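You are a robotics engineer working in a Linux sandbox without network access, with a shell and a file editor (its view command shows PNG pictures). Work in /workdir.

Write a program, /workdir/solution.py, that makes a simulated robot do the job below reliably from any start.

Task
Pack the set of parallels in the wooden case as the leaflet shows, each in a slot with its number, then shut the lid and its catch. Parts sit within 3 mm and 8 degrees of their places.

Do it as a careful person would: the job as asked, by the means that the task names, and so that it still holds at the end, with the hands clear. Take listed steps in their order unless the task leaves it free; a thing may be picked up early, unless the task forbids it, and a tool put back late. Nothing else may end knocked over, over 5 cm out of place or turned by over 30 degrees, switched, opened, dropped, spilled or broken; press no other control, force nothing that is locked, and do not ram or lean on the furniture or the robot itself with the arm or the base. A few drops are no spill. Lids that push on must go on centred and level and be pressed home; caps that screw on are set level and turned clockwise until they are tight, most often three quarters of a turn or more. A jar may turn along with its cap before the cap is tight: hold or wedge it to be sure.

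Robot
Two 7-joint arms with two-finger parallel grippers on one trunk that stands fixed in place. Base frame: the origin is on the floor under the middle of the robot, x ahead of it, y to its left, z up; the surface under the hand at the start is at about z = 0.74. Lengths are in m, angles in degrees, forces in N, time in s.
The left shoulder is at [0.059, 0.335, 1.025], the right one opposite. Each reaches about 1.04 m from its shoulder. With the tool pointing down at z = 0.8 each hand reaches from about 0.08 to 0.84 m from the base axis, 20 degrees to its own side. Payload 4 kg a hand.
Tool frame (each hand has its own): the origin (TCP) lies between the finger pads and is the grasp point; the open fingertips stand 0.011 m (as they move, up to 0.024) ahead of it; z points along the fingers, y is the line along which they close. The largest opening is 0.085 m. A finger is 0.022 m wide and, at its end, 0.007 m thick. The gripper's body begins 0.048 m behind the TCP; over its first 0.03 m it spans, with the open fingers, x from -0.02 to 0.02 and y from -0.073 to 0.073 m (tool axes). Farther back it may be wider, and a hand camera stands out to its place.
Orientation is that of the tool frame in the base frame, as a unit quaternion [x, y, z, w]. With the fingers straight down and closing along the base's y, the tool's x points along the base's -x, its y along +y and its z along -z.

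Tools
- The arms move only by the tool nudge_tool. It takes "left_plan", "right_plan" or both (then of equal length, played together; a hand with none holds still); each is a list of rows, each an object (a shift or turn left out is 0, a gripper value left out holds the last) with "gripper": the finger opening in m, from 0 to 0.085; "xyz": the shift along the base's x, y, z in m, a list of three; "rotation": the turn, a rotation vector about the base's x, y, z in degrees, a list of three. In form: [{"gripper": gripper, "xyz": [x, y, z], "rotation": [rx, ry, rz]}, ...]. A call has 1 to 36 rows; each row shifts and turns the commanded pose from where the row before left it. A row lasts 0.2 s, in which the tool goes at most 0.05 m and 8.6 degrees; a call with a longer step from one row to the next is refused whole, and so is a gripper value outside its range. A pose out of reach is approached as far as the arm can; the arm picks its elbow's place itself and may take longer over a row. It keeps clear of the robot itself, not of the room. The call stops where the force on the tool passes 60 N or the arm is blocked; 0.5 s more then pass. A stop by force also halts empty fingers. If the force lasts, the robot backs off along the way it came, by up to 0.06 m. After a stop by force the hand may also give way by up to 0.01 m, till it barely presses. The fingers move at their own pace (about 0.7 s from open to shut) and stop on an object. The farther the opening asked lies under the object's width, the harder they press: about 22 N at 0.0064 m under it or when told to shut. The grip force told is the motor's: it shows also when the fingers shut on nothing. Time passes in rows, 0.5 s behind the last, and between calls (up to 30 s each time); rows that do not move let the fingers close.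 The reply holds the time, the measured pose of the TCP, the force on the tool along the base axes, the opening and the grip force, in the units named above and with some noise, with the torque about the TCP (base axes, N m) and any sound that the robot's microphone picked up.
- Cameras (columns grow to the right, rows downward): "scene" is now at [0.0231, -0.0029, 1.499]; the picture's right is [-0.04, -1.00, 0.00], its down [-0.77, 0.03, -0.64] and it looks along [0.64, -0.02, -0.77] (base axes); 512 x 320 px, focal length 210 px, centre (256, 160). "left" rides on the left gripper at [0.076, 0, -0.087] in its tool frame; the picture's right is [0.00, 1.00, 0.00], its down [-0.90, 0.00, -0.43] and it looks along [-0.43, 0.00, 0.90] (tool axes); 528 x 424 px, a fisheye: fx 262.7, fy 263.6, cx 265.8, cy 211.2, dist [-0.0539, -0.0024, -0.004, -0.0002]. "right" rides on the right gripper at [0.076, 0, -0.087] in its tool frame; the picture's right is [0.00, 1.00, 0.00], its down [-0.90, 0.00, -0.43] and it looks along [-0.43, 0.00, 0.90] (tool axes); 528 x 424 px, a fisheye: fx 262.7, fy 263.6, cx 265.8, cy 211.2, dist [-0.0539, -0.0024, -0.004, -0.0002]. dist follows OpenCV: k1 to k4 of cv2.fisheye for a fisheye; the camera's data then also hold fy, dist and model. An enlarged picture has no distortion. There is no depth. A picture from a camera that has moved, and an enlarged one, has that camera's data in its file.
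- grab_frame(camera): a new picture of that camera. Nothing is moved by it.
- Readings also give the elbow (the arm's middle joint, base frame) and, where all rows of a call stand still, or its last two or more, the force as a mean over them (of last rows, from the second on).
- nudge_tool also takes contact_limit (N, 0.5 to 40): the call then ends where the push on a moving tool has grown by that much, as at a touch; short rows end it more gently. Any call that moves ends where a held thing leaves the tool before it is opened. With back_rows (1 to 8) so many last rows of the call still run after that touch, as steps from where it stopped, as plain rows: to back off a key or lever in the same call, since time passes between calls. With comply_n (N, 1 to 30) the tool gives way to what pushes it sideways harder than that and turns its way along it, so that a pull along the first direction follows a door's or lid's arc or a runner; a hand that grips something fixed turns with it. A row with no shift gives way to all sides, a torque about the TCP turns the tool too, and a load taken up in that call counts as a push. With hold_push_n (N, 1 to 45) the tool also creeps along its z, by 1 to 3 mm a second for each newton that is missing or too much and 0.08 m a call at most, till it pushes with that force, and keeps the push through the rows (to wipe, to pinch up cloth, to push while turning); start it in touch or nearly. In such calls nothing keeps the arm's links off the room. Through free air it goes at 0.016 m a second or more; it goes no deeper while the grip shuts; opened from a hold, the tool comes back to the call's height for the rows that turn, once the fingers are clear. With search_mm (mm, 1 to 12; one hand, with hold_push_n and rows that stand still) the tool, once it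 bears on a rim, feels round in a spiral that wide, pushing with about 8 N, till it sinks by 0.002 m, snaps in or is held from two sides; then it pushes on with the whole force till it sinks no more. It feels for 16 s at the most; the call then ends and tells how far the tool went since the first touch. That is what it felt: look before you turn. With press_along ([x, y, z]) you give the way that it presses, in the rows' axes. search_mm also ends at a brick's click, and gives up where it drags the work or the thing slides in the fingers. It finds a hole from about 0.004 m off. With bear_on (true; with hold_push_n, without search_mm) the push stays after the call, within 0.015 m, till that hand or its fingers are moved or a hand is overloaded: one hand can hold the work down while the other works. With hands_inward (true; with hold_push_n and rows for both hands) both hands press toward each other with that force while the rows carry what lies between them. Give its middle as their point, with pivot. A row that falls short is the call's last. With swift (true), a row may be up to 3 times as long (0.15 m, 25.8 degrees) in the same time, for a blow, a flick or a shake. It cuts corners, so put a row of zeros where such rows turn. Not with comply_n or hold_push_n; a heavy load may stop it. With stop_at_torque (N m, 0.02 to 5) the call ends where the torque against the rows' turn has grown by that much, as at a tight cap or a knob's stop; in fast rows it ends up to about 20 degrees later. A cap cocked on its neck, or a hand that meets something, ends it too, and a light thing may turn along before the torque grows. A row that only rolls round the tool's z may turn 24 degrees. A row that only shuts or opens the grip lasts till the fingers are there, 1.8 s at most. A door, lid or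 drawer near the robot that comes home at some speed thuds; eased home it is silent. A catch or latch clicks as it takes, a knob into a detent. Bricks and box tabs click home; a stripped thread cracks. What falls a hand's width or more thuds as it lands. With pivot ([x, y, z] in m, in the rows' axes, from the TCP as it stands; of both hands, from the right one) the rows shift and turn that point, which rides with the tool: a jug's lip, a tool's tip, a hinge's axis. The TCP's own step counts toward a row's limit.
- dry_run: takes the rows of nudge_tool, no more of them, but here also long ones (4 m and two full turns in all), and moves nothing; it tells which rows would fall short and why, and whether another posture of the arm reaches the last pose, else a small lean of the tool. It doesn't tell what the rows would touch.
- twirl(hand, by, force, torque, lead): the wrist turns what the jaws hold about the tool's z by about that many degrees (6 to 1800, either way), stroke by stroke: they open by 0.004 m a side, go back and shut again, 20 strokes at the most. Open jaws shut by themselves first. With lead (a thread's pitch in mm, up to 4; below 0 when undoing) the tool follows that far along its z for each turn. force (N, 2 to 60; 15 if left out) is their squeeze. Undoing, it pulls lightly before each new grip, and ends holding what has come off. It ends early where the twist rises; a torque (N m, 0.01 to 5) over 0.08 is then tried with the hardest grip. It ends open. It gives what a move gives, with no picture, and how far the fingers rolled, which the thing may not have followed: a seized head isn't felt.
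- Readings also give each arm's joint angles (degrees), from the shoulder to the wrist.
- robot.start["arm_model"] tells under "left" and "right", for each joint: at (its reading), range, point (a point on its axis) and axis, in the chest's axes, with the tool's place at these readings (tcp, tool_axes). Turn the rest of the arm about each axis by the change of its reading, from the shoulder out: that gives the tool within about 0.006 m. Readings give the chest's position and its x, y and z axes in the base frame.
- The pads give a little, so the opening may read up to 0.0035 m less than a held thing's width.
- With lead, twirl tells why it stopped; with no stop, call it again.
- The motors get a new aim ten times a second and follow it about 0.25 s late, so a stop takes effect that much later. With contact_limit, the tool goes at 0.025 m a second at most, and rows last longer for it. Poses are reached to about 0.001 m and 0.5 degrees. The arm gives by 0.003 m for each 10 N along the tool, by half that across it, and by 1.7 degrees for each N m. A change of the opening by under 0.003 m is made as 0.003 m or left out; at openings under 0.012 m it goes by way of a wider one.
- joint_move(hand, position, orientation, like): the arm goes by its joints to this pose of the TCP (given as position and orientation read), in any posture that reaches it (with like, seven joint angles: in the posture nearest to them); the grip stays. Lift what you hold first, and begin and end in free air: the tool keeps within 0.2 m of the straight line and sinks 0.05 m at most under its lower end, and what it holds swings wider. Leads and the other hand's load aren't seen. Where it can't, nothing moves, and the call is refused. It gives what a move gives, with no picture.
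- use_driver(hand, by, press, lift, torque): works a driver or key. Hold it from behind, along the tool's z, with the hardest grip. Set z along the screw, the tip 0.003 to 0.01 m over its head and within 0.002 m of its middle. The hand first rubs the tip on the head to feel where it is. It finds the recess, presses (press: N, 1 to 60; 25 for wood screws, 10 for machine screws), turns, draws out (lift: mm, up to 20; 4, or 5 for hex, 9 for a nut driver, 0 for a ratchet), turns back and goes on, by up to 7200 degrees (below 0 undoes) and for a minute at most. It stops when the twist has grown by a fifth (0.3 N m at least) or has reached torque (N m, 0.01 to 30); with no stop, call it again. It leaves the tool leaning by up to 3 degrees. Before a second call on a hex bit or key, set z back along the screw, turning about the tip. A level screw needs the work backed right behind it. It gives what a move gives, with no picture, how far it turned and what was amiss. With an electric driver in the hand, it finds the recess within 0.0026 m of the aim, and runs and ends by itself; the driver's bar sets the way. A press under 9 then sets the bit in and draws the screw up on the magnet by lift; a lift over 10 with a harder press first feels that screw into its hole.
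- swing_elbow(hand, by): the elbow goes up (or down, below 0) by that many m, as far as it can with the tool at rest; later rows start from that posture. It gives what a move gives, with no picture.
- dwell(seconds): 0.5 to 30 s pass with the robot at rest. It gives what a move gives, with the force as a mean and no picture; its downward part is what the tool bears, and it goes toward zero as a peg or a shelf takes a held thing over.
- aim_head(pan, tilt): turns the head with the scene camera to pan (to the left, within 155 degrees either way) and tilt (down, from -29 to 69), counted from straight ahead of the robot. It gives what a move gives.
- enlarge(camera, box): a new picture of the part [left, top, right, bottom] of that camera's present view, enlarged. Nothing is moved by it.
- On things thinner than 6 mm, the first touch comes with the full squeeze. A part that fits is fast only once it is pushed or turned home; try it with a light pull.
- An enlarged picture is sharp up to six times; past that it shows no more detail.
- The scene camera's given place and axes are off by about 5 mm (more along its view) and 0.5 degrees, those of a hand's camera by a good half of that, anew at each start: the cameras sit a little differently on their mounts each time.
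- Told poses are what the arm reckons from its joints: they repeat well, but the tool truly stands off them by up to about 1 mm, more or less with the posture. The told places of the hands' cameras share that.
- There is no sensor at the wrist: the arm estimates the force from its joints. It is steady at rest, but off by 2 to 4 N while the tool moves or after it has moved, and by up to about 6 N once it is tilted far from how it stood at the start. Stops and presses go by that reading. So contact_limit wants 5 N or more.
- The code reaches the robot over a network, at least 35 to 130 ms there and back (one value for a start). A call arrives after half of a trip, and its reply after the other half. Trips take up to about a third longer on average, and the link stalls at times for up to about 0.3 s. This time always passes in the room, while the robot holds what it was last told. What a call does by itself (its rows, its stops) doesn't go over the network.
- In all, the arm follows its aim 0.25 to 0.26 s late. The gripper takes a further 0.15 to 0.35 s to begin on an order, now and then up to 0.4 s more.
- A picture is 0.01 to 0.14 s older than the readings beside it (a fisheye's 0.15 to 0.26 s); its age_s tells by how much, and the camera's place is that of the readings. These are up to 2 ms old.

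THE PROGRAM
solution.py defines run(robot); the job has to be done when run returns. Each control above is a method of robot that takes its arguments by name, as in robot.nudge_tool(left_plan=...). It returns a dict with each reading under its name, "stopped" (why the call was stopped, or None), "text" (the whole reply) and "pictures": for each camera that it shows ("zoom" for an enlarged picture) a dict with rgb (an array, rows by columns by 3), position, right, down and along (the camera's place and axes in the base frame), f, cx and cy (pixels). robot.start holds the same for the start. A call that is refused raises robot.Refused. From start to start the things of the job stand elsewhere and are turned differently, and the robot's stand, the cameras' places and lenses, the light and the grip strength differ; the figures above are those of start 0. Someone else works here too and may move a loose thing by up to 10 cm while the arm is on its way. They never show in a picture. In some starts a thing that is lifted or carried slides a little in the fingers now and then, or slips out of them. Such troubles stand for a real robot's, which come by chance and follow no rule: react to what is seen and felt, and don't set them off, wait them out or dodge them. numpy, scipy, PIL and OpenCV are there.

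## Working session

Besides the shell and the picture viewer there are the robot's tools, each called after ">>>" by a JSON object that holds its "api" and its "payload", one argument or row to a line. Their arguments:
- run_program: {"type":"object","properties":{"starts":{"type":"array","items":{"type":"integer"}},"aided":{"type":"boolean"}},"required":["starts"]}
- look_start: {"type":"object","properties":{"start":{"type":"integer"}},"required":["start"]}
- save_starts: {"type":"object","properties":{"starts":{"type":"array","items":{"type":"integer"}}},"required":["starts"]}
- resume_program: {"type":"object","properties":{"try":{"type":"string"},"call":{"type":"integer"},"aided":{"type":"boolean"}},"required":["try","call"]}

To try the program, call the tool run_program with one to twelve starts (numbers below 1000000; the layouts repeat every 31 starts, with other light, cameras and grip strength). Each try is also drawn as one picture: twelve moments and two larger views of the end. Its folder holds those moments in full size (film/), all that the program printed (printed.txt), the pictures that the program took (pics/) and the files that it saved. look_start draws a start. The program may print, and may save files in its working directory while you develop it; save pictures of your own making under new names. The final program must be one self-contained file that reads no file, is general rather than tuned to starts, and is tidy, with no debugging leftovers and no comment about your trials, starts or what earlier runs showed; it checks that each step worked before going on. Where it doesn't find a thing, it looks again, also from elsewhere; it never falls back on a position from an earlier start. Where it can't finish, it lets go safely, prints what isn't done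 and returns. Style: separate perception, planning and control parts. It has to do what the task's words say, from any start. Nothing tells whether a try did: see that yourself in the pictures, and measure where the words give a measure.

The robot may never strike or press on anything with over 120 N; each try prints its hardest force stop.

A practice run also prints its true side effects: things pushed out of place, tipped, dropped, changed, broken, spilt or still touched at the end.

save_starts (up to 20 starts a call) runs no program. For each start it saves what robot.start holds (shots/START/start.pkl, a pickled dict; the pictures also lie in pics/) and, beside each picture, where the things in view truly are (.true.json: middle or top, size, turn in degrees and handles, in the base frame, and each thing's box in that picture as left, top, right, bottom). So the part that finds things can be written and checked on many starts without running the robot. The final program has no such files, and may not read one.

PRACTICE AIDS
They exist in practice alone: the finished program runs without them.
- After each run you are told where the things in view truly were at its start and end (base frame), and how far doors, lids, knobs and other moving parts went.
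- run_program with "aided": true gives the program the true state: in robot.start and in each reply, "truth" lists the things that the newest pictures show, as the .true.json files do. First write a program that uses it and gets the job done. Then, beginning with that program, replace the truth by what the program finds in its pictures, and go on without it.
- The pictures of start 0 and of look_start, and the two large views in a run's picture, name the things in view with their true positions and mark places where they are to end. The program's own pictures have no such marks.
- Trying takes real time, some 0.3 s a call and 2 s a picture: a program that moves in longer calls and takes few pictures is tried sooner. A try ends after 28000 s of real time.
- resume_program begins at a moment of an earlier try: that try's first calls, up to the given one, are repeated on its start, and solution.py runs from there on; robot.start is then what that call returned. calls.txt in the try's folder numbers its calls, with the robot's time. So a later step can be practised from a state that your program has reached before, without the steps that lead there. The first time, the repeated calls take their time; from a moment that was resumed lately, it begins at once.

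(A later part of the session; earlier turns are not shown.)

>>> {"api": "run_program", "payload": {
  "starts": [73,74,75,76,77,79,81,86,87,90]
}}

```text
start 73: the program ran to its end; ended at 1144 s after 525 calls; force stops 0; side effects: none; picture: runs/026_start73/film.png
truly, at the start (base frame, m): wooden case middle [0.616, 0.033, 0.754], turned 170.0 degrees; steel parallel middle [0.486, 0.345, 0.76], turned -90.0 degrees; steel parallel middle [0.518, 0.345, 0.756], turned -90.0 degrees; steel parallel middle [0.55, 0.345, 0.766], turned -90.0 degrees; steel parallel middle [0.582, 0.345, 0.758], turned -90.0 degrees; steel parallel middle [0.614, 0.345, 0.764], turned -90.0 degrees; steel parallel middle [0.646, 0.345, 0.77], turned -90.0 degrees; steel parallel middle [0.678, 0.345, 0.762], turned -90.0 degrees; steel parallel middle [0.71, 0.345, 0.768], turned -90.0 degrees; steel parallel middle [0.486, -0.195, 0.758], turned -90.0 degrees; steel parallel middle [0.518, -0.195, 0.762], turned -90.0 degrees; steel parallel middle [0.55, -0.195, 0.756], turned -90.0 degrees; steel parallel middle [0.582, -0.195, 0.768], turned -90.0 degrees; steel parallel middle [0.614, -0.195, 0.76], turned -90.0 degrees; steel parallel middle [0.646, -0.195, 0.766], turned -90.0 degrees; steel parallel middle [0.678, -0.195, 0.77], turned -90.0 degrees
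truly, at the end (base frame, m): wooden case middle [0.617, 0.033, 0.754], turned 170.0 degrees; steel parallel middle [0.538, 0.01, 0.779], turned 170.0 degrees; steel parallel middle [0.699, 0.072, 0.771], turned 170.0 degrees; steel parallel middle [0.542, 0.032, 0.777], turned 170.0 degrees; steel parallel middle [0.531, -0.033, 0.783], turned 170.0 degrees; steel parallel middle [0.546, 0.054, 0.775], turned 170.0 degrees; steel parallel middle [0.681, -0.036, 0.781], turned 170.0 degrees; steel parallel middle [0.535, -0.011, 0.781], turned -10.0 degrees; steel parallel middle [0.677, -0.058, 0.783], turned 170.0 degrees; oil phial middle [0.608, -0.021, 0.782], turned 130.0 degrees; deburring stone middle [0.621, 0.059, 0.77], turned -10.0 degrees; light module middle [0.513, -0.45, 0.761], turned -90.0 degrees; light module middle [0.513, -0.54, 0.761], turned -90.0 degrees; terminal housing middle [0.513, -0.63, 0.761], turned -90.0 degrees; light module middle [0.608, -0.45, 0.761], turned -90.0 degrees; light module middle [0.608, -0.54, 0.761], turned -90.0 degrees
Trouble: the oilstone is not where it was.
Trouble: the 46 mm parallel is not in its place.
Trouble: the 42 mm parallel slipped out of the fingers.
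Trouble: the left arm was stopped on its way.
Trouble: the 26 mm parallel slipped out of the fingers.

start 74: the program ran to its end; ended at 792 s after 395 calls; force stops 0; side effects: none; picture: runs/026_start74/film.png
truly, at the start (base frame, m): wooden case middle [0.597, -0.014, 0.754], turned -7.0 degrees; steel parallel middle [0.486, 0.295, 0.76], turned -90.0 degrees; steel parallel middle [0.518, 0.295, 0.756], turned -90.0 degrees; steel parallel middle [0.55, 0.295, 0.766], turned -90.0 degrees; steel parallel middle [0.582, 0.295, 0.758], turned -90.0 degrees; steel parallel middle [0.614, 0.295, 0.764], turned -90.0 degrees; steel parallel middle [0.646, 0.295, 0.77], turned -90.0 degrees; steel parallel middle [0.678, 0.295, 0.762], turned -90.0 degrees; steel parallel middle [0.71, 0.295, 0.768], turned -90.0 degrees; steel parallel middle [0.486, -0.245, 0.758], turned -90.0 degrees; steel parallel middle [0.518, -0.245, 0.762], turned -90.0 degrees; steel parallel middle [0.55, -0.245, 0.756], turned -90.0 degrees; steel parallel middle [0.582, -0.245, 0.768], turned -90.0 degrees; steel parallel middle [0.614, -0.245, 0.76], turned -90.0 degrees; steel parallel middle [0.646, -0.245, 0.766], turned -90.0 degrees; steel parallel middle [0.678, -0.245, 0.77], turned -90.0 degrees
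truly, at the end (base frame, m): wooden case middle [0.598, -0.014, 0.754], turned -7.0 degrees; steel parallel middle [0.521, -0.035, 0.773], turned -7.0 degrees; steel parallel middle [0.516, -0.079, 0.769], turned -7.0 degrees; steel parallel middle [0.676, 0.012, 0.779], turned -7.0 degrees; steel parallel middle [0.518, -0.057, 0.771], turned -7.0 degrees; steel parallel middle [0.527, 0.008, 0.777], turned -7.0 degrees; steel parallel middle [0.682, 0.055, 0.783], turned -7.0 degrees; steel parallel middle [0.524, -0.014, 0.775], turned -7.0 degrees; steel parallel middle [0.679, 0.034, 0.781], turned -7.0 degrees; steel parallel middle [0.671, -0.032, 0.775], turned 173.0 degrees; steel parallel middle [0.662, -0.098, 0.769], turned 173.0 degrees; steel parallel middle [0.532, 0.052, 0.781], turned 173.0 degrees; steel parallel middle [0.668, -0.054, 0.773], turned 173.0 degrees; steel parallel middle [0.529, 0.03, 0.779], turned 173.0 degrees; steel parallel middle [0.535, 0.074, 0.783], turned 173.0 degrees; steel parallel middle [0.674, -0.01, 0.777], turned 173.0 degrees

start 75: the program ran to its end; ended at 831 s after 401 calls; force stops 0; side effects: none; picture: runs/026_start75/film.png
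truly, at the start (base frame, m): wooden case middle [0.664, 0.036, 0.754], turned 176.0 degrees; steel parallel middle [0.486, 0.295, 0.76], turned -90.0 degrees; steel parallel middle [0.518, 0.295, 0.756], turned -90.0 degrees; steel parallel middle [0.55, 0.295, 0.766], turned -90.0 degrees; steel parallel middle [0.582, 0.295, 0.758], turned -90.0 degrees; steel parallel middle [0.614, 0.295, 0.764], turned -90.0 degrees; steel parallel middle [0.646, 0.295, 0.77], turned -90.0 degrees; steel parallel middle [0.678, 0.295, 0.762], turned -90.0 degrees; steel parallel middle [0.71, 0.295, 0.768], turned -90.0 degrees; steel parallel middle [0.486, -0.245, 0.758], turned -90.0 degrees; steel parallel middle [0.518, -0.245, 0.762], turned -90.0 degrees; steel parallel middle [0.55, -0.245, 0.756], turned -90.0 degrees; steel parallel middle [0.582, -0.245, 0.768], turned -90.0 degrees; steel parallel middle [0.614, -0.245, 0.76], turned -90.0 degrees; steel parallel middle [0.646, -0.245, 0.766], turned -90.0 degrees; steel parallel middle [0.678, -0.245, 0.77], turned -90.0 degrees
truly, at the end (base frame, m): wooden case middle [0.665, 0.036, 0.754], turned 176.0 degrees; steel parallel middle [0.741, 0.062, 0.773], turned -4.0 degrees; steel parallel middle [0.744, 0.105, 0.769], turned -3.0 degrees; steel parallel middle [0.589, 0.005, 0.779], turned -4.0 degrees; steel parallel middle [0.743, 0.084, 0.771], turned -4.0 degrees; steel parallel middle [0.738, 0.018, 0.777], turned -4.0 degrees; steel parallel middle [0.586, -0.038, 0.783], turned -4.0 degrees; steel parallel middle [0.74, 0.04, 0.775], turned -4.0 degrees; steel parallel middle [0.588, -0.017, 0.781], turned -4.0 degrees; oil phial middle [0.662, -0.019, 0.782], turned 179.0 degrees; deburring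 stone middle [0.667, 0.061, 0.77], turned -4.0 degrees; light module middle [0.513, -0.5, 0.761], turned -90.0 degrees; light module middle [0.513, -0.59, 0.761], turned -90.0 degrees; light module middle [0.608, -0.5, 0.761], turned -90.0 degrees; light module middle [0.608, -0.59, 0.761], turned -90.0 degrees; terminal housing middle [0.513, -0.68, 0.761], turned -90.0 degrees

start 76: the program ran to its end; ended at 816 s after 410 calls; force stops 0; side effects: none; picture: runs/026_start76/film.png
truly, at the start (base frame, m): wooden case middle [0.636, -0.011, 0.754], turned 103.0 degrees; steel parallel middle [0.486, 0.295, 0.76], turned -90.0 degrees; steel parallel middle [0.518, 0.295, 0.756], turned -90.0 degrees; steel parallel middle [0.55, 0.295, 0.766], turned -90.0 degrees; steel parallel middle [0.582, 0.295, 0.758], turned -90.0 degrees; steel parallel middle [0.614, 0.295, 0.764], turned -90.0 degrees; steel parallel middle [0.646, 0.295, 0.77], turned -90.0 degrees; steel parallel middle [0.678, 0.295, 0.762], turned -90.0 degrees; steel parallel middle [0.71, 0.295, 0.768], turned -90.0 degrees; steel parallel middle [0.486, -0.245, 0.758], turned -90.0 degrees; steel parallel middle [0.518, -0.245, 0.762], turned -90.0 degrees; steel parallel middle [0.55, -0.245, 0.756], turned -90.0 degrees; steel parallel middle [0.582, -0.245, 0.768], turned -90.0 degrees; steel parallel middle [0.614, -0.245, 0.76], turned -90.0 degrees; steel parallel middle [0.646, -0.245, 0.766], turned -90.0 degrees; steel parallel middle [0.678, -0.245, 0.77], turned -90.0 degrees
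truly, at the end (base frame, m): wooden case middle [0.634, 0.005, 0.754], turned 104.0 degrees; steel parallel middle [0.646, 0.084, 0.773], turned -76.0 degrees; steel parallel middle [0.689, 0.094, 0.769], turned -76.0 degrees; steel parallel middle [0.582, 0.068, 0.779], turned -76.0 degrees; steel parallel middle [0.668, 0.089, 0.771], turned -76.0 degrees; steel parallel middle [0.604, 0.073, 0.777], turned -76.0 degrees; steel parallel middle [0.575, -0.087, 0.783], turned -76.0 degrees; steel parallel middle [0.625, 0.078, 0.775], turned -76.0 degrees; steel parallel middle [0.561, 0.062, 0.781], turned -76.0 degrees; steel parallel middle [0.66, -0.064, 0.775], turned 104.0 degrees; steel parallel middle [0.724, -0.048, 0.769], turned -76.0 degrees; steel parallel middle [0.596, -0.08, 0.781], turned -76.0 degrees; steel parallel middle [0.681, -0.059, 0.773], turned -76.0 degrees; steel parallel middle [0.617, -0.075, 0.779], turned -76.0 degrees; steel parallel middle [0.539, 0.059, 0.783], turned -76.0 degrees; steel parallel middle [0.639, -0.069, 0.777], turned -76.0 degrees

start 77: the program ran to its end; ended at 826 s after 414 calls; force stops 0; side effects: none; picture: runs/026_start77/film.png
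truly, at the start (base frame, m): wooden case middle [0.609, 0.131, 0.754], turned 93.0 degrees; steel parallel middle [0.486, 0.345, 0.76], turned -90.0 degrees; steel parallel middle [0.518, 0.345, 0.756], turned -90.0 degrees; steel parallel middle [0.55, 0.345, 0.766], turned -90.0 degrees; steel parallel middle [0.582, 0.345, 0.758], turned -90.0 degrees; steel parallel middle [0.614, 0.345, 0.764], turned -90.0 degrees; steel parallel middle [0.646, 0.345, 0.77], turned -90.0 degrees; steel parallel middle [0.678, 0.345, 0.762], turned -90.0 degrees; steel parallel middle [0.71, 0.345, 0.768], turned -90.0 degrees; steel parallel middle [0.486, -0.195, 0.758], turned -90.0 degrees; steel parallel middle [0.518, -0.195, 0.762], turned -90.0 degrees; steel parallel middle [0.55, -0.195, 0.756], turned -90.0 degrees; steel parallel middle [0.582, -0.195, 0.768], turned -90.0 degrees; steel parallel middle [0.614, -0.195, 0.76], turned -90.0 degrees; steel parallel middle [0.646, -0.195, 0.766], turned -90.0 degrees; steel parallel middle [0.678, -0.195, 0.77], turned -90.0 degrees
truly, at the end (base frame, m): wooden case middle [0.589, 0.089, 0.754], turned 90.0 degrees; steel parallel middle [0.619, 0.162, 0.773], turned 90.0 degrees; steel parallel middle [0.663, 0.162, 0.769], turned 90.0 degrees; steel parallel middle [0.553, 0.162, 0.779], turned 90.0 degrees; steel parallel middle [0.641, 0.162, 0.771], turned 90.0 degrees; steel parallel middle [0.575, 0.162, 0.777], turned 90.0 degrees; steel parallel middle [0.509, 0.014, 0.783], turned 90.0 degrees; steel parallel middle [0.597, 0.162, 0.775], turned 90.0 degrees; steel parallel middle [0.531, 0.162, 0.781], turned 90.0 degrees; steel parallel middle [0.641, 0.015, 0.771], turned -90.0 degrees; steel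 parallel middle [0.597, 0.016, 0.775], turned -90.0 degrees; steel parallel middle [0.663, 0.015, 0.769], turned -90.0 degrees; steel parallel middle [0.531, 0.016, 0.781], turned -90.0 degrees; steel parallel middle [0.619, 0.016, 0.773], turned -90.0 degrees; steel parallel middle [0.553, 0.016, 0.779], turned -90.0 degrees; steel parallel middle [0.509, 0.163, 0.783], turned -90.0 degrees

start 79: the program ran to its end; ended at 873 s after 427 calls; force stops 0; side effects: none; picture: runs/026_start79/film.png
truly, at the start (base frame, m): wooden case middle [0.704, 0.065, 0.754], turned 28.0 degrees; steel parallel middle [0.486, 0.345, 0.76], turned -90.0 degrees; steel parallel middle [0.518, 0.345, 0.756], turned -90.0 degrees; steel parallel middle [0.55, 0.345, 0.766], turned -90.0 degrees; steel parallel middle [0.582, 0.345, 0.758], turned -90.0 degrees; steel parallel middle [0.614, 0.345, 0.764], turned -90.0 degrees; steel parallel middle [0.646, 0.345, 0.77], turned -90.0 degrees; steel parallel middle [0.678, 0.345, 0.762], turned -90.0 degrees; steel parallel middle [0.71, 0.345, 0.768], turned -90.0 degrees; steel parallel middle [0.486, -0.195, 0.758], turned -90.0 degrees; steel parallel middle [0.518, -0.195, 0.762], turned -90.0 degrees; steel parallel middle [0.55, -0.195, 0.756], turned -90.0 degrees; steel parallel middle [0.582, -0.195, 0.768], turned -90.0 degrees; steel parallel middle [0.614, -0.195, 0.76], turned -90.0 degrees; steel parallel middle [0.646, -0.195, 0.766], turned -90.0 degrees; steel parallel middle [0.678, -0.195, 0.77], turned -90.0 degrees
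truly, at the end (base frame, m): wooden case middle [0.686, 0.065, 0.754], turned 26.0 degrees; steel parallel middle [0.767, 0.071, 0.773], turned -154.0 degrees; steel parallel middle [0.653, -0.034, 0.769], turned -154.0 degrees; steel parallel middle [0.737, 0.13, 0.779], turned -154.0 degrees; steel parallel middle [0.643, -0.014, 0.771], turned -154.0 degrees; steel parallel middle [0.624, 0.025, 0.775], turned -154.0 degrees; steel parallel middle [0.786, 0.031, 0.769], turned -154.0 degrees; steel parallel middle [0.595, 0.084, 0.781], turned -154.0 degrees; steel parallel middle [0.634, 0.006, 0.773], turned -154.0 degrees; steel parallel middle [0.605, 0.065, 0.779], turned -154.0 degrees; steel parallel middle [0.585, 0.104, 0.783], turned -154.0 degrees; steel parallel middle [0.614, 0.045, 0.777], turned -154.0 degrees; deburring stone middle [0.697, 0.043, 0.77], turned -153.0 degrees; light module middle [0.513, -0.45, 0.761], turned -90.0 degrees; light module middle [0.513, -0.54, 0.761], turned -90.0 degrees; terminal housing middle [0.513, -0.63, 0.761], turned -90.0 degrees
Trouble: the 42 mm parallel slipped out of the fingers.

start 81: the program ran to its end; ended at 815 s after 427 calls; force stops 0; side effects: none; picture: runs/026_start81/film.png
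truly, at the start (base frame, m): wooden case middle [0.774, -0.021, 0.754], turned 102.0 degrees; steel parallel middle [0.486, 0.245, 0.76], turned -90.0 degrees; steel parallel middle [0.518, 0.245, 0.756], turned -90.0 degrees; steel parallel middle [0.55, 0.245, 0.766], turned -90.0 degrees; steel parallel middle [0.582, 0.245, 0.758], turned -90.0 degrees; steel parallel middle [0.614, 0.245, 0.764], turned -90.0 degrees; steel parallel middle [0.646, 0.245, 0.77], turned -90.0 degrees; steel parallel middle [0.678, 0.245, 0.762], turned -90.0 degrees; steel parallel middle [0.71, 0.245, 0.768], turned -90.0 degrees; steel parallel middle [0.486, -0.295, 0.758], turned -90.0 degrees; steel parallel middle [0.518, -0.295, 0.762], turned -90.0 degrees; steel parallel middle [0.55, -0.295, 0.756], turned -90.0 degrees; steel parallel middle [0.582, -0.295, 0.768], turned -90.0 degrees; steel parallel middle [0.614, -0.295, 0.76], turned -90.0 degrees; steel parallel middle [0.646, -0.295, 0.766], turned -90.0 degrees; steel parallel middle [0.678, -0.295, 0.77], turned -90.0 degrees
truly, at the end (base frame, m): wooden case middle [0.634, -0.024, 0.754], turned 104.0 degrees; steel parallel middle [0.646, 0.054, 0.773], turned -76.0 degrees; steel parallel middle [0.689, 0.065, 0.769], turned -76.0 degrees; steel parallel middle [0.618, -0.106, 0.779], turned -76.0 degrees; steel parallel middle [0.667, 0.059, 0.771], turned -76.0 degrees; steel parallel middle [0.603, 0.043, 0.777], turned -76.0 degrees; steel parallel middle [0.575, -0.116, 0.783], turned -76.0 degrees; steel parallel middle [0.625, 0.049, 0.775], turned -76.0 degrees; steel parallel middle [0.561, 0.033, 0.781], turned -76.0 degrees; steel parallel middle [0.703, -0.084, 0.771], turned -76.0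 degrees; steel parallel middle [0.66, -0.093, 0.775], turned 104.0 degrees; steel parallel middle [0.724, -0.078, 0.769], turned -76.0 degrees; steel parallel middle [0.539, 0.029, 0.783], turned -76.0 degrees; steel parallel middle [0.639, -0.099, 0.777], turned -76.0 degrees; oil phial middle [0.582, -0.038, 0.782], turned 36.0 degrees; deburring stone middle [0.658, -0.018, 0.77], turned -77.0 degrees
Trouble: the 38 mm parallel is not in its place.

start 86: the program ran to its end; ended at 1045 s after 504 calls; force stops 0; side effects: none; picture: runs/026_start86/film.png
truly, at the start (base frame, m): wooden case middle [0.692, -0.034, 0.754], turned -22.0 degrees; steel parallel middle [0.536, 0.245, 0.76], turned -90.0 degrees; steel parallel middle [0.568, 0.245, 0.756], turned -90.0 degrees; steel parallel middle [0.6, 0.245, 0.766], turned -90.0 degrees; steel parallel middle [0.632, 0.245, 0.758], turned -90.0 degrees; steel parallel middle [0.664, 0.245, 0.764], turned -90.0 degrees; steel parallel middle [0.696, 0.245, 0.77], turned -90.0 degrees; steel parallel middle [0.728, 0.245, 0.762], turned -90.0 degrees; steel parallel middle [0.76, 0.245, 0.768], turned -90.0 degrees; steel parallel middle [0.536, -0.295, 0.758], turned -90.0 degrees; steel parallel middle [0.568, -0.295, 0.762], turned -90.0 degrees; steel parallel middle [0.6, -0.295, 0.756], turned -90.0 degrees; steel parallel middle [0.632, -0.295, 0.768], turned -90.0 degrees; steel parallel middle [0.664, -0.295, 0.76], turned -90.0 degrees; steel parallel middle [0.696, -0.295, 0.766], turned -90.0 degrees; steel parallel middle [0.728, -0.295, 0.77], turned -90.0 degrees
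truly, at the end (base frame, m): wooden case middle [0.692, -0.035, 0.754], turned -22.0 degrees; steel parallel middle [0.613, -0.036, 0.773], turned -22.0 degrees; steel parallel middle [0.597, -0.077, 0.769], turned -22.0 degrees; steel parallel middle [0.791, 0.012, 0.783], turned -21.0 degrees; steel parallel middle [0.621, -0.015, 0.775], turned 158.0 degrees; steel parallel middle [0.645, 0.046, 0.781], turned -22.0 degrees; steel parallel middle [0.742, -0.111, 0.771], turned 158.0 degrees; steel parallel middle [0.758, -0.07, 0.775], turned 158.0 degrees; steel parallel middle [0.734, -0.131, 0.769], turned 158.0 degrees; steel parallel middle [0.783, -0.008, 0.781], turned 158.0 degrees; steel parallel middle [0.75, -0.09, 0.773], turned 158.0 degrees; steel parallel middle [0.775, -0.029, 0.779], turned 158.0 degrees; steel parallel middle [0.653, 0.066, 0.783], turned 158.0 degrees; steel parallel middle [0.767, -0.049, 0.777], turned 158.0 degrees; deburring stone middle [0.683, -0.057, 0.77], turned 158.0 degrees; light module middle [0.563, -0.55, 0.761], turned -90.0 degrees
Trouble: the 42 mm parallel is not in its place.
Trouble: the 42 mm parallel met something over its place.
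Trouble: the 42 mm parallel is not in its place.
Trouble: the 38 mm parallel is not in its place.

start 87: the program ran to its end; ended at 875 s after 424 calls; force stops 0; side effects: none; picture: runs/026_start87/film.png
truly, at the start (base frame, m): wooden case middle [0.778, -0.002, 0.754], turned 127.0 degrees; steel parallel middle [0.486, 0.295, 0.76], turned -90.0 degrees; steel parallel middle [0.518, 0.295, 0.756], turned -90.0 degrees; steel parallel middle [0.55, 0.295, 0.766], turned -90.0 degrees; steel parallel middle [0.582, 0.295, 0.758], turned -90.0 degrees; steel parallel middle [0.614, 0.295, 0.764], turned -90.0 degrees; steel parallel middle [0.646, 0.295, 0.77], turned -90.0 degrees; steel parallel middle [0.678, 0.295, 0.762], turned -90.0 degrees; steel parallel middle [0.71, 0.295, 0.768], turned -90.0 degrees; steel parallel middle [0.486, -0.245, 0.758], turned -90.0 degrees; steel parallel middle [0.518, -0.245, 0.762], turned -90.0 degrees; steel parallel middle [0.55, -0.245, 0.756], turned -90.0 degrees; steel parallel middle [0.582, -0.245, 0.768], turned -90.0 degrees; steel parallel middle [0.614, -0.245, 0.76], turned -90.0 degrees; steel parallel middle [0.646, -0.245, 0.766], turned -90.0 degrees; steel parallel middle [0.678, -0.245, 0.77], turned -90.0 degrees
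truly, at the end (base frame, m): wooden case middle [0.591, 0.044, 0.754], turned 131.0 degrees; steel parallel middle [0.663, 0.008, 0.773], turned -49.0 degrees; steel parallel middle [0.696, 0.037, 0.769], turned -49.0 degrees; steel parallel middle [0.516, 0.076, 0.779], turned -49.0 degrees; steel parallel middle [0.679, 0.022, 0.771], turned -49.0 degrees; steel parallel middle [0.532, 0.09, 0.777], turned -49.0 degrees; steel parallel middle [0.581, -0.065, 0.783], turned -49.0 degrees; steel parallel middle [0.549, 0.104, 0.775], turned -49.0 degrees; steel parallel middle [0.499, 0.061, 0.781], turned -49.0 degrees; steel parallel middle [0.647, -0.007, 0.775], turned -49.0 degrees; steel parallel middle [0.598, 0.148, 0.769], turned 131.0 degrees; steel parallel middle [0.597, -0.05, 0.781], turned -49.0 degrees; oil phial middle [0.551, 0.008, 0.782], turned 13.0 degrees; deburring stone middle [0.609, 0.06, 0.77], turned 131.0 degrees; light module middle [0.513, -0.5, 0.761], turned -90.0 degrees; light module middle [0.513, -0.59, 0.761], turned -90.0 degrees
Trouble: the 34 mm parallel is not where it was.

start 90: the program ran to its end; ended at 229 s after 93 calls; force stops 0; side effects: none; picture: runs/026_start90/film.png
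truly, at the start (base frame, m): wooden case middle [0.577, -0.047, 0.754], turned -8.0 degrees; steel parallel middle [0.486, 0.195, 0.76], turned -90.0 degrees; steel parallel middle [0.518, 0.195, 0.756], turned -90.0 degrees; steel parallel middle [0.55, 0.195, 0.766], turned -90.0 degrees; steel parallel middle [0.582, 0.195, 0.758], turned -90.0 degrees; steel parallel middle [0.614, 0.195, 0.764], turned -90.0 degrees; steel parallel middle [0.646, 0.195, 0.77], turned -90.0 degrees; steel parallel middle [0.678, 0.195, 0.762], turned -90.0 degrees; steel parallel middle [0.71, 0.195, 0.768], turned -90.0 degrees; steel parallel middle [0.486, -0.345, 0.758], turned -90.0 degrees; steel parallel middle [0.518, -0.345, 0.762], turned -90.0 degrees; steel parallel middle [0.55, -0.345, 0.756], turned -90.0 degrees; steel parallel middle [0.582, -0.345, 0.768], turned -90.0 degrees; steel parallel middle [0.614, -0.345, 0.76], turned -90.0 degrees; steel parallel middle [0.646, -0.345, 0.766], turned -90.0 degrees; steel parallel middle [0.678, -0.345, 0.77], turned -90.0 degrees
truly, at the end (base frame, m): wooden case middle [0.577, -0.047, 0.754], turned -8.0 degrees; steel parallel middle [0.486, 0.195, 0.76], turned -90.0 degrees; steel parallel middle [0.518, 0.195, 0.756], turned -90.0 degrees; steel parallel middle [0.55, 0.195, 0.766], turned -90.0 degrees; steel parallel middle [0.582, 0.195, 0.758], turned -90.0 degrees; steel parallel middle [0.614, 0.195, 0.764], turned -90.0 degrees; steel parallel middle [0.646, 0.195, 0.77], turned -90.0 degrees; steel parallel middle [0.678, 0.195, 0.762], turned -90.0 degrees; steel parallel middle [0.71, 0.195, 0.768], turned -90.0 degrees; steel parallel middle [0.486, -0.345, 0.758], turned -90.0 degrees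; steel parallel middle [0.518, -0.345, 0.762], turned -90.0 degrees; steel parallel middle [0.55, -0.345, 0.756], turned -90.0 degrees; steel parallel middle [0.582, -0.345, 0.768], turned -90.0 degrees; steel parallel middle [0.614, -0.345, 0.76], turned -90.0 degrees; steel parallel middle [0.646, -0.345, 0.766], turned -90.0 degrees; steel parallel middle [0.678, -0.345, 0.77], turned -90.0 degrees
Stopped: the oil bottle was not found. Not done: finding the case and the parts; packing the oilstone and the oil bottle; packing the parts; shutting the lid; shutting the catch.
```

```bash
cd /workdir; ls src dev; wc -l src/*
```

```text
dev:
build.sh
cfg.py
chk.py
drops.py
ed.py
exp1.py
exp2.py
exp3.py
exp4.py
exp5.py
exp6.py
explore_base.py
geo.py
heldtest.py
layouts.py
lib.py
log.py
metro.py
mkresume.py
mont.py
names.py
odd.py
p1.py
p2.py
p3.py
p4.py
pt.sh
rec.sh
routes.py
scenes.py
sim.py
state.py
vs.py
vv.py

src:
00_head.py
10_see.py
12_see_parts.py
20_plan.py
22_plan_moves.py
24_plan_case.py
30_arm.py
40_survey.py
50_pack.py
60_close.py
   245 src/00_head.py
   306 src/10_see.py
   406 src/12_see_parts.py
   276 src/20_plan.py
   477 src/22_plan_moves.py
   105 src/24_plan_case.py
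   160 src/30_arm.py
   196 src/40_survey.py
   243 src/50_pack.py
   137 src/60_close.py
  2551 total
```

```bash
cd /workdir; cat runs/026_start90/log.txt | head -80; cat runs/026_start90/printed.txt | tail -20; ls runs/026_start90
```

```text
  17.6 v003 LAY [ 0.406  -0.5085] [0.991  0.4365] [array([ 0.5987, -0.3459,  0.755 ]), array([0.599 , 0.1981, 0.755 ])] [(array([0.7915, 0.0945, 0.74  ]), array([0.8215, 0.435 , 0.74  ]))] [ 0.5772 -0.0441  0.768 ] -7.9999999999999964
  31.4 v005 CAL left [ 0.0926 -2.2187 -0.5017] [-0.1743  0.0492  0.0743] [ 0.5774 -0.0447  0.768 ] -7.587168746100975
  46.6 v007 CAL right [-0.6413  1.0257  5.9688] [ 0.2139 -0.2386 -0.1154] [ 0.5772 -0.0443  0.768 ] -7.938602352373073
  60.3 v009 RACK [('30', [519.0, -344.0]), ('26', [614.0, -344.0]), ('34', [710.0, -345.0]), ('38', [646.0, -345.0]), ('46', [678.0, -345.0]), ('22', [487.0, -344.0]), ('18', [550.0, -344.0]), ('42', [582.0, -344.0]), ('34', [614.0, 195.0]), ('30', [678.0, 196.0]), ('42', [710.0, 196.0]), ('46', [646.0, 196.0]), ('22', [582.0, 195.0]), ('38', [550.0, 195.0]), ('26', [486.0, 195.0]), ('18', [518.0, 195.0])]
  60.3 v009 SPOTS oilstone [([0.496, -0.232], 1456), ([0.493, -0.228], 925), ([0.491, -0.236], 853), ([0.494, -0.23], 1112)]
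  83.8 v013   guess oilstone 0.41 0.4 [ 0.495 -0.23   0.75 ] [0. 0. 1.] 0.82 True
  83.8 v013   guess oilstone 0.4 0.4 [ 0.495 -0.23   0.75 ] [ 0. -0.  1.] 0.81 True
  83.8 v013   guess oilstone 0.33 0.4 [ 0.495 -0.23   0.75 ] [-0. -0. -1.] 0.82 True
  83.8 v013   guess oilstone 0.31 0.4 [ 0.495 -0.23   0.75 ] [-0.  0.  1.] 0.83 True
  83.8 v013   guess oilstone 0.27 0.4 [ 0.495 -0.23   0.75 ] [ 0. -0.  1.] 0.83 True
  83.8 v013   guess oilstone 0.24 0.4 [ 0.495 -0.23   0.75 ] [-0. -0.  1.] 0.83 True
  83.8 v013 FOUND oilstone near [ 0.4961 -0.2322] 4 moved []
  83.8 v013 SPOTS oil bottle []
  93.1 v014 SPOTS oil bottle []
  99.6 v015 SPOTS oil bottle []
 106.6 v016 SPOTS oil bottle []
 114.0 v017 SPOTS oil bottle []
 120.1 v018 SPOTS oil bottle []
 122.7 v019 SPOTS oil bottle []
 128.0 v020 SPOTS oil bottle []
 130.6 v021 SPOTS oil bottle []
 147.2 v025 FOUND oil bottle near [ 0.6451 -0.0084] 4 moved []
 163.5 v026   elbow left 0.07253888060368574
 174.9 v029 FOUND oil bottle near [0.5217 0.0088] 4 moved []
 194.1 v031   elbow right 0.041623474835983165
 200.7 v033 FOUND oil bottle near [ 0.5093 -0.0801] 4 moved []
 221.7 v036   elbow right 0.03626755594876774
 221.7 v037 FOUND oil bottle near [ 0.6328 -0.0973] 4 moved []
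 221.7 v037 STOPPED the oil bottle was not found
Stopped: the oil bottle was not found. Not done: finding the case and the parts; packing the oilstone and the oil bottle; packing the parts; shutting the lid; shutting the catch.
calls.txt
film
film.png
log.txt
pics
printed.txt
solution.py
v001.pkl
v002.pkl
v003.pkl
v004.pkl
v005.pkl
v006.pkl
v007.pkl
v008.pkl
v009.pkl
v010.pkl
v011.pkl
v012.pkl
v013.pkl
v014.pkl
v015.pkl
v016.pkl
v017.pkl
v018.pkl
v019.pkl
v020.pkl
v021.pkl
v022.pkl
v023.pkl
v024.pkl
v025.pkl
v026.pkl
v027.pkl
v028.pkl
v029.pkl
v030.pkl
v031.pkl
v032.pkl
v033.pkl
v034.pkl
v035.pkl
v036.pkl
v037.pkl
```

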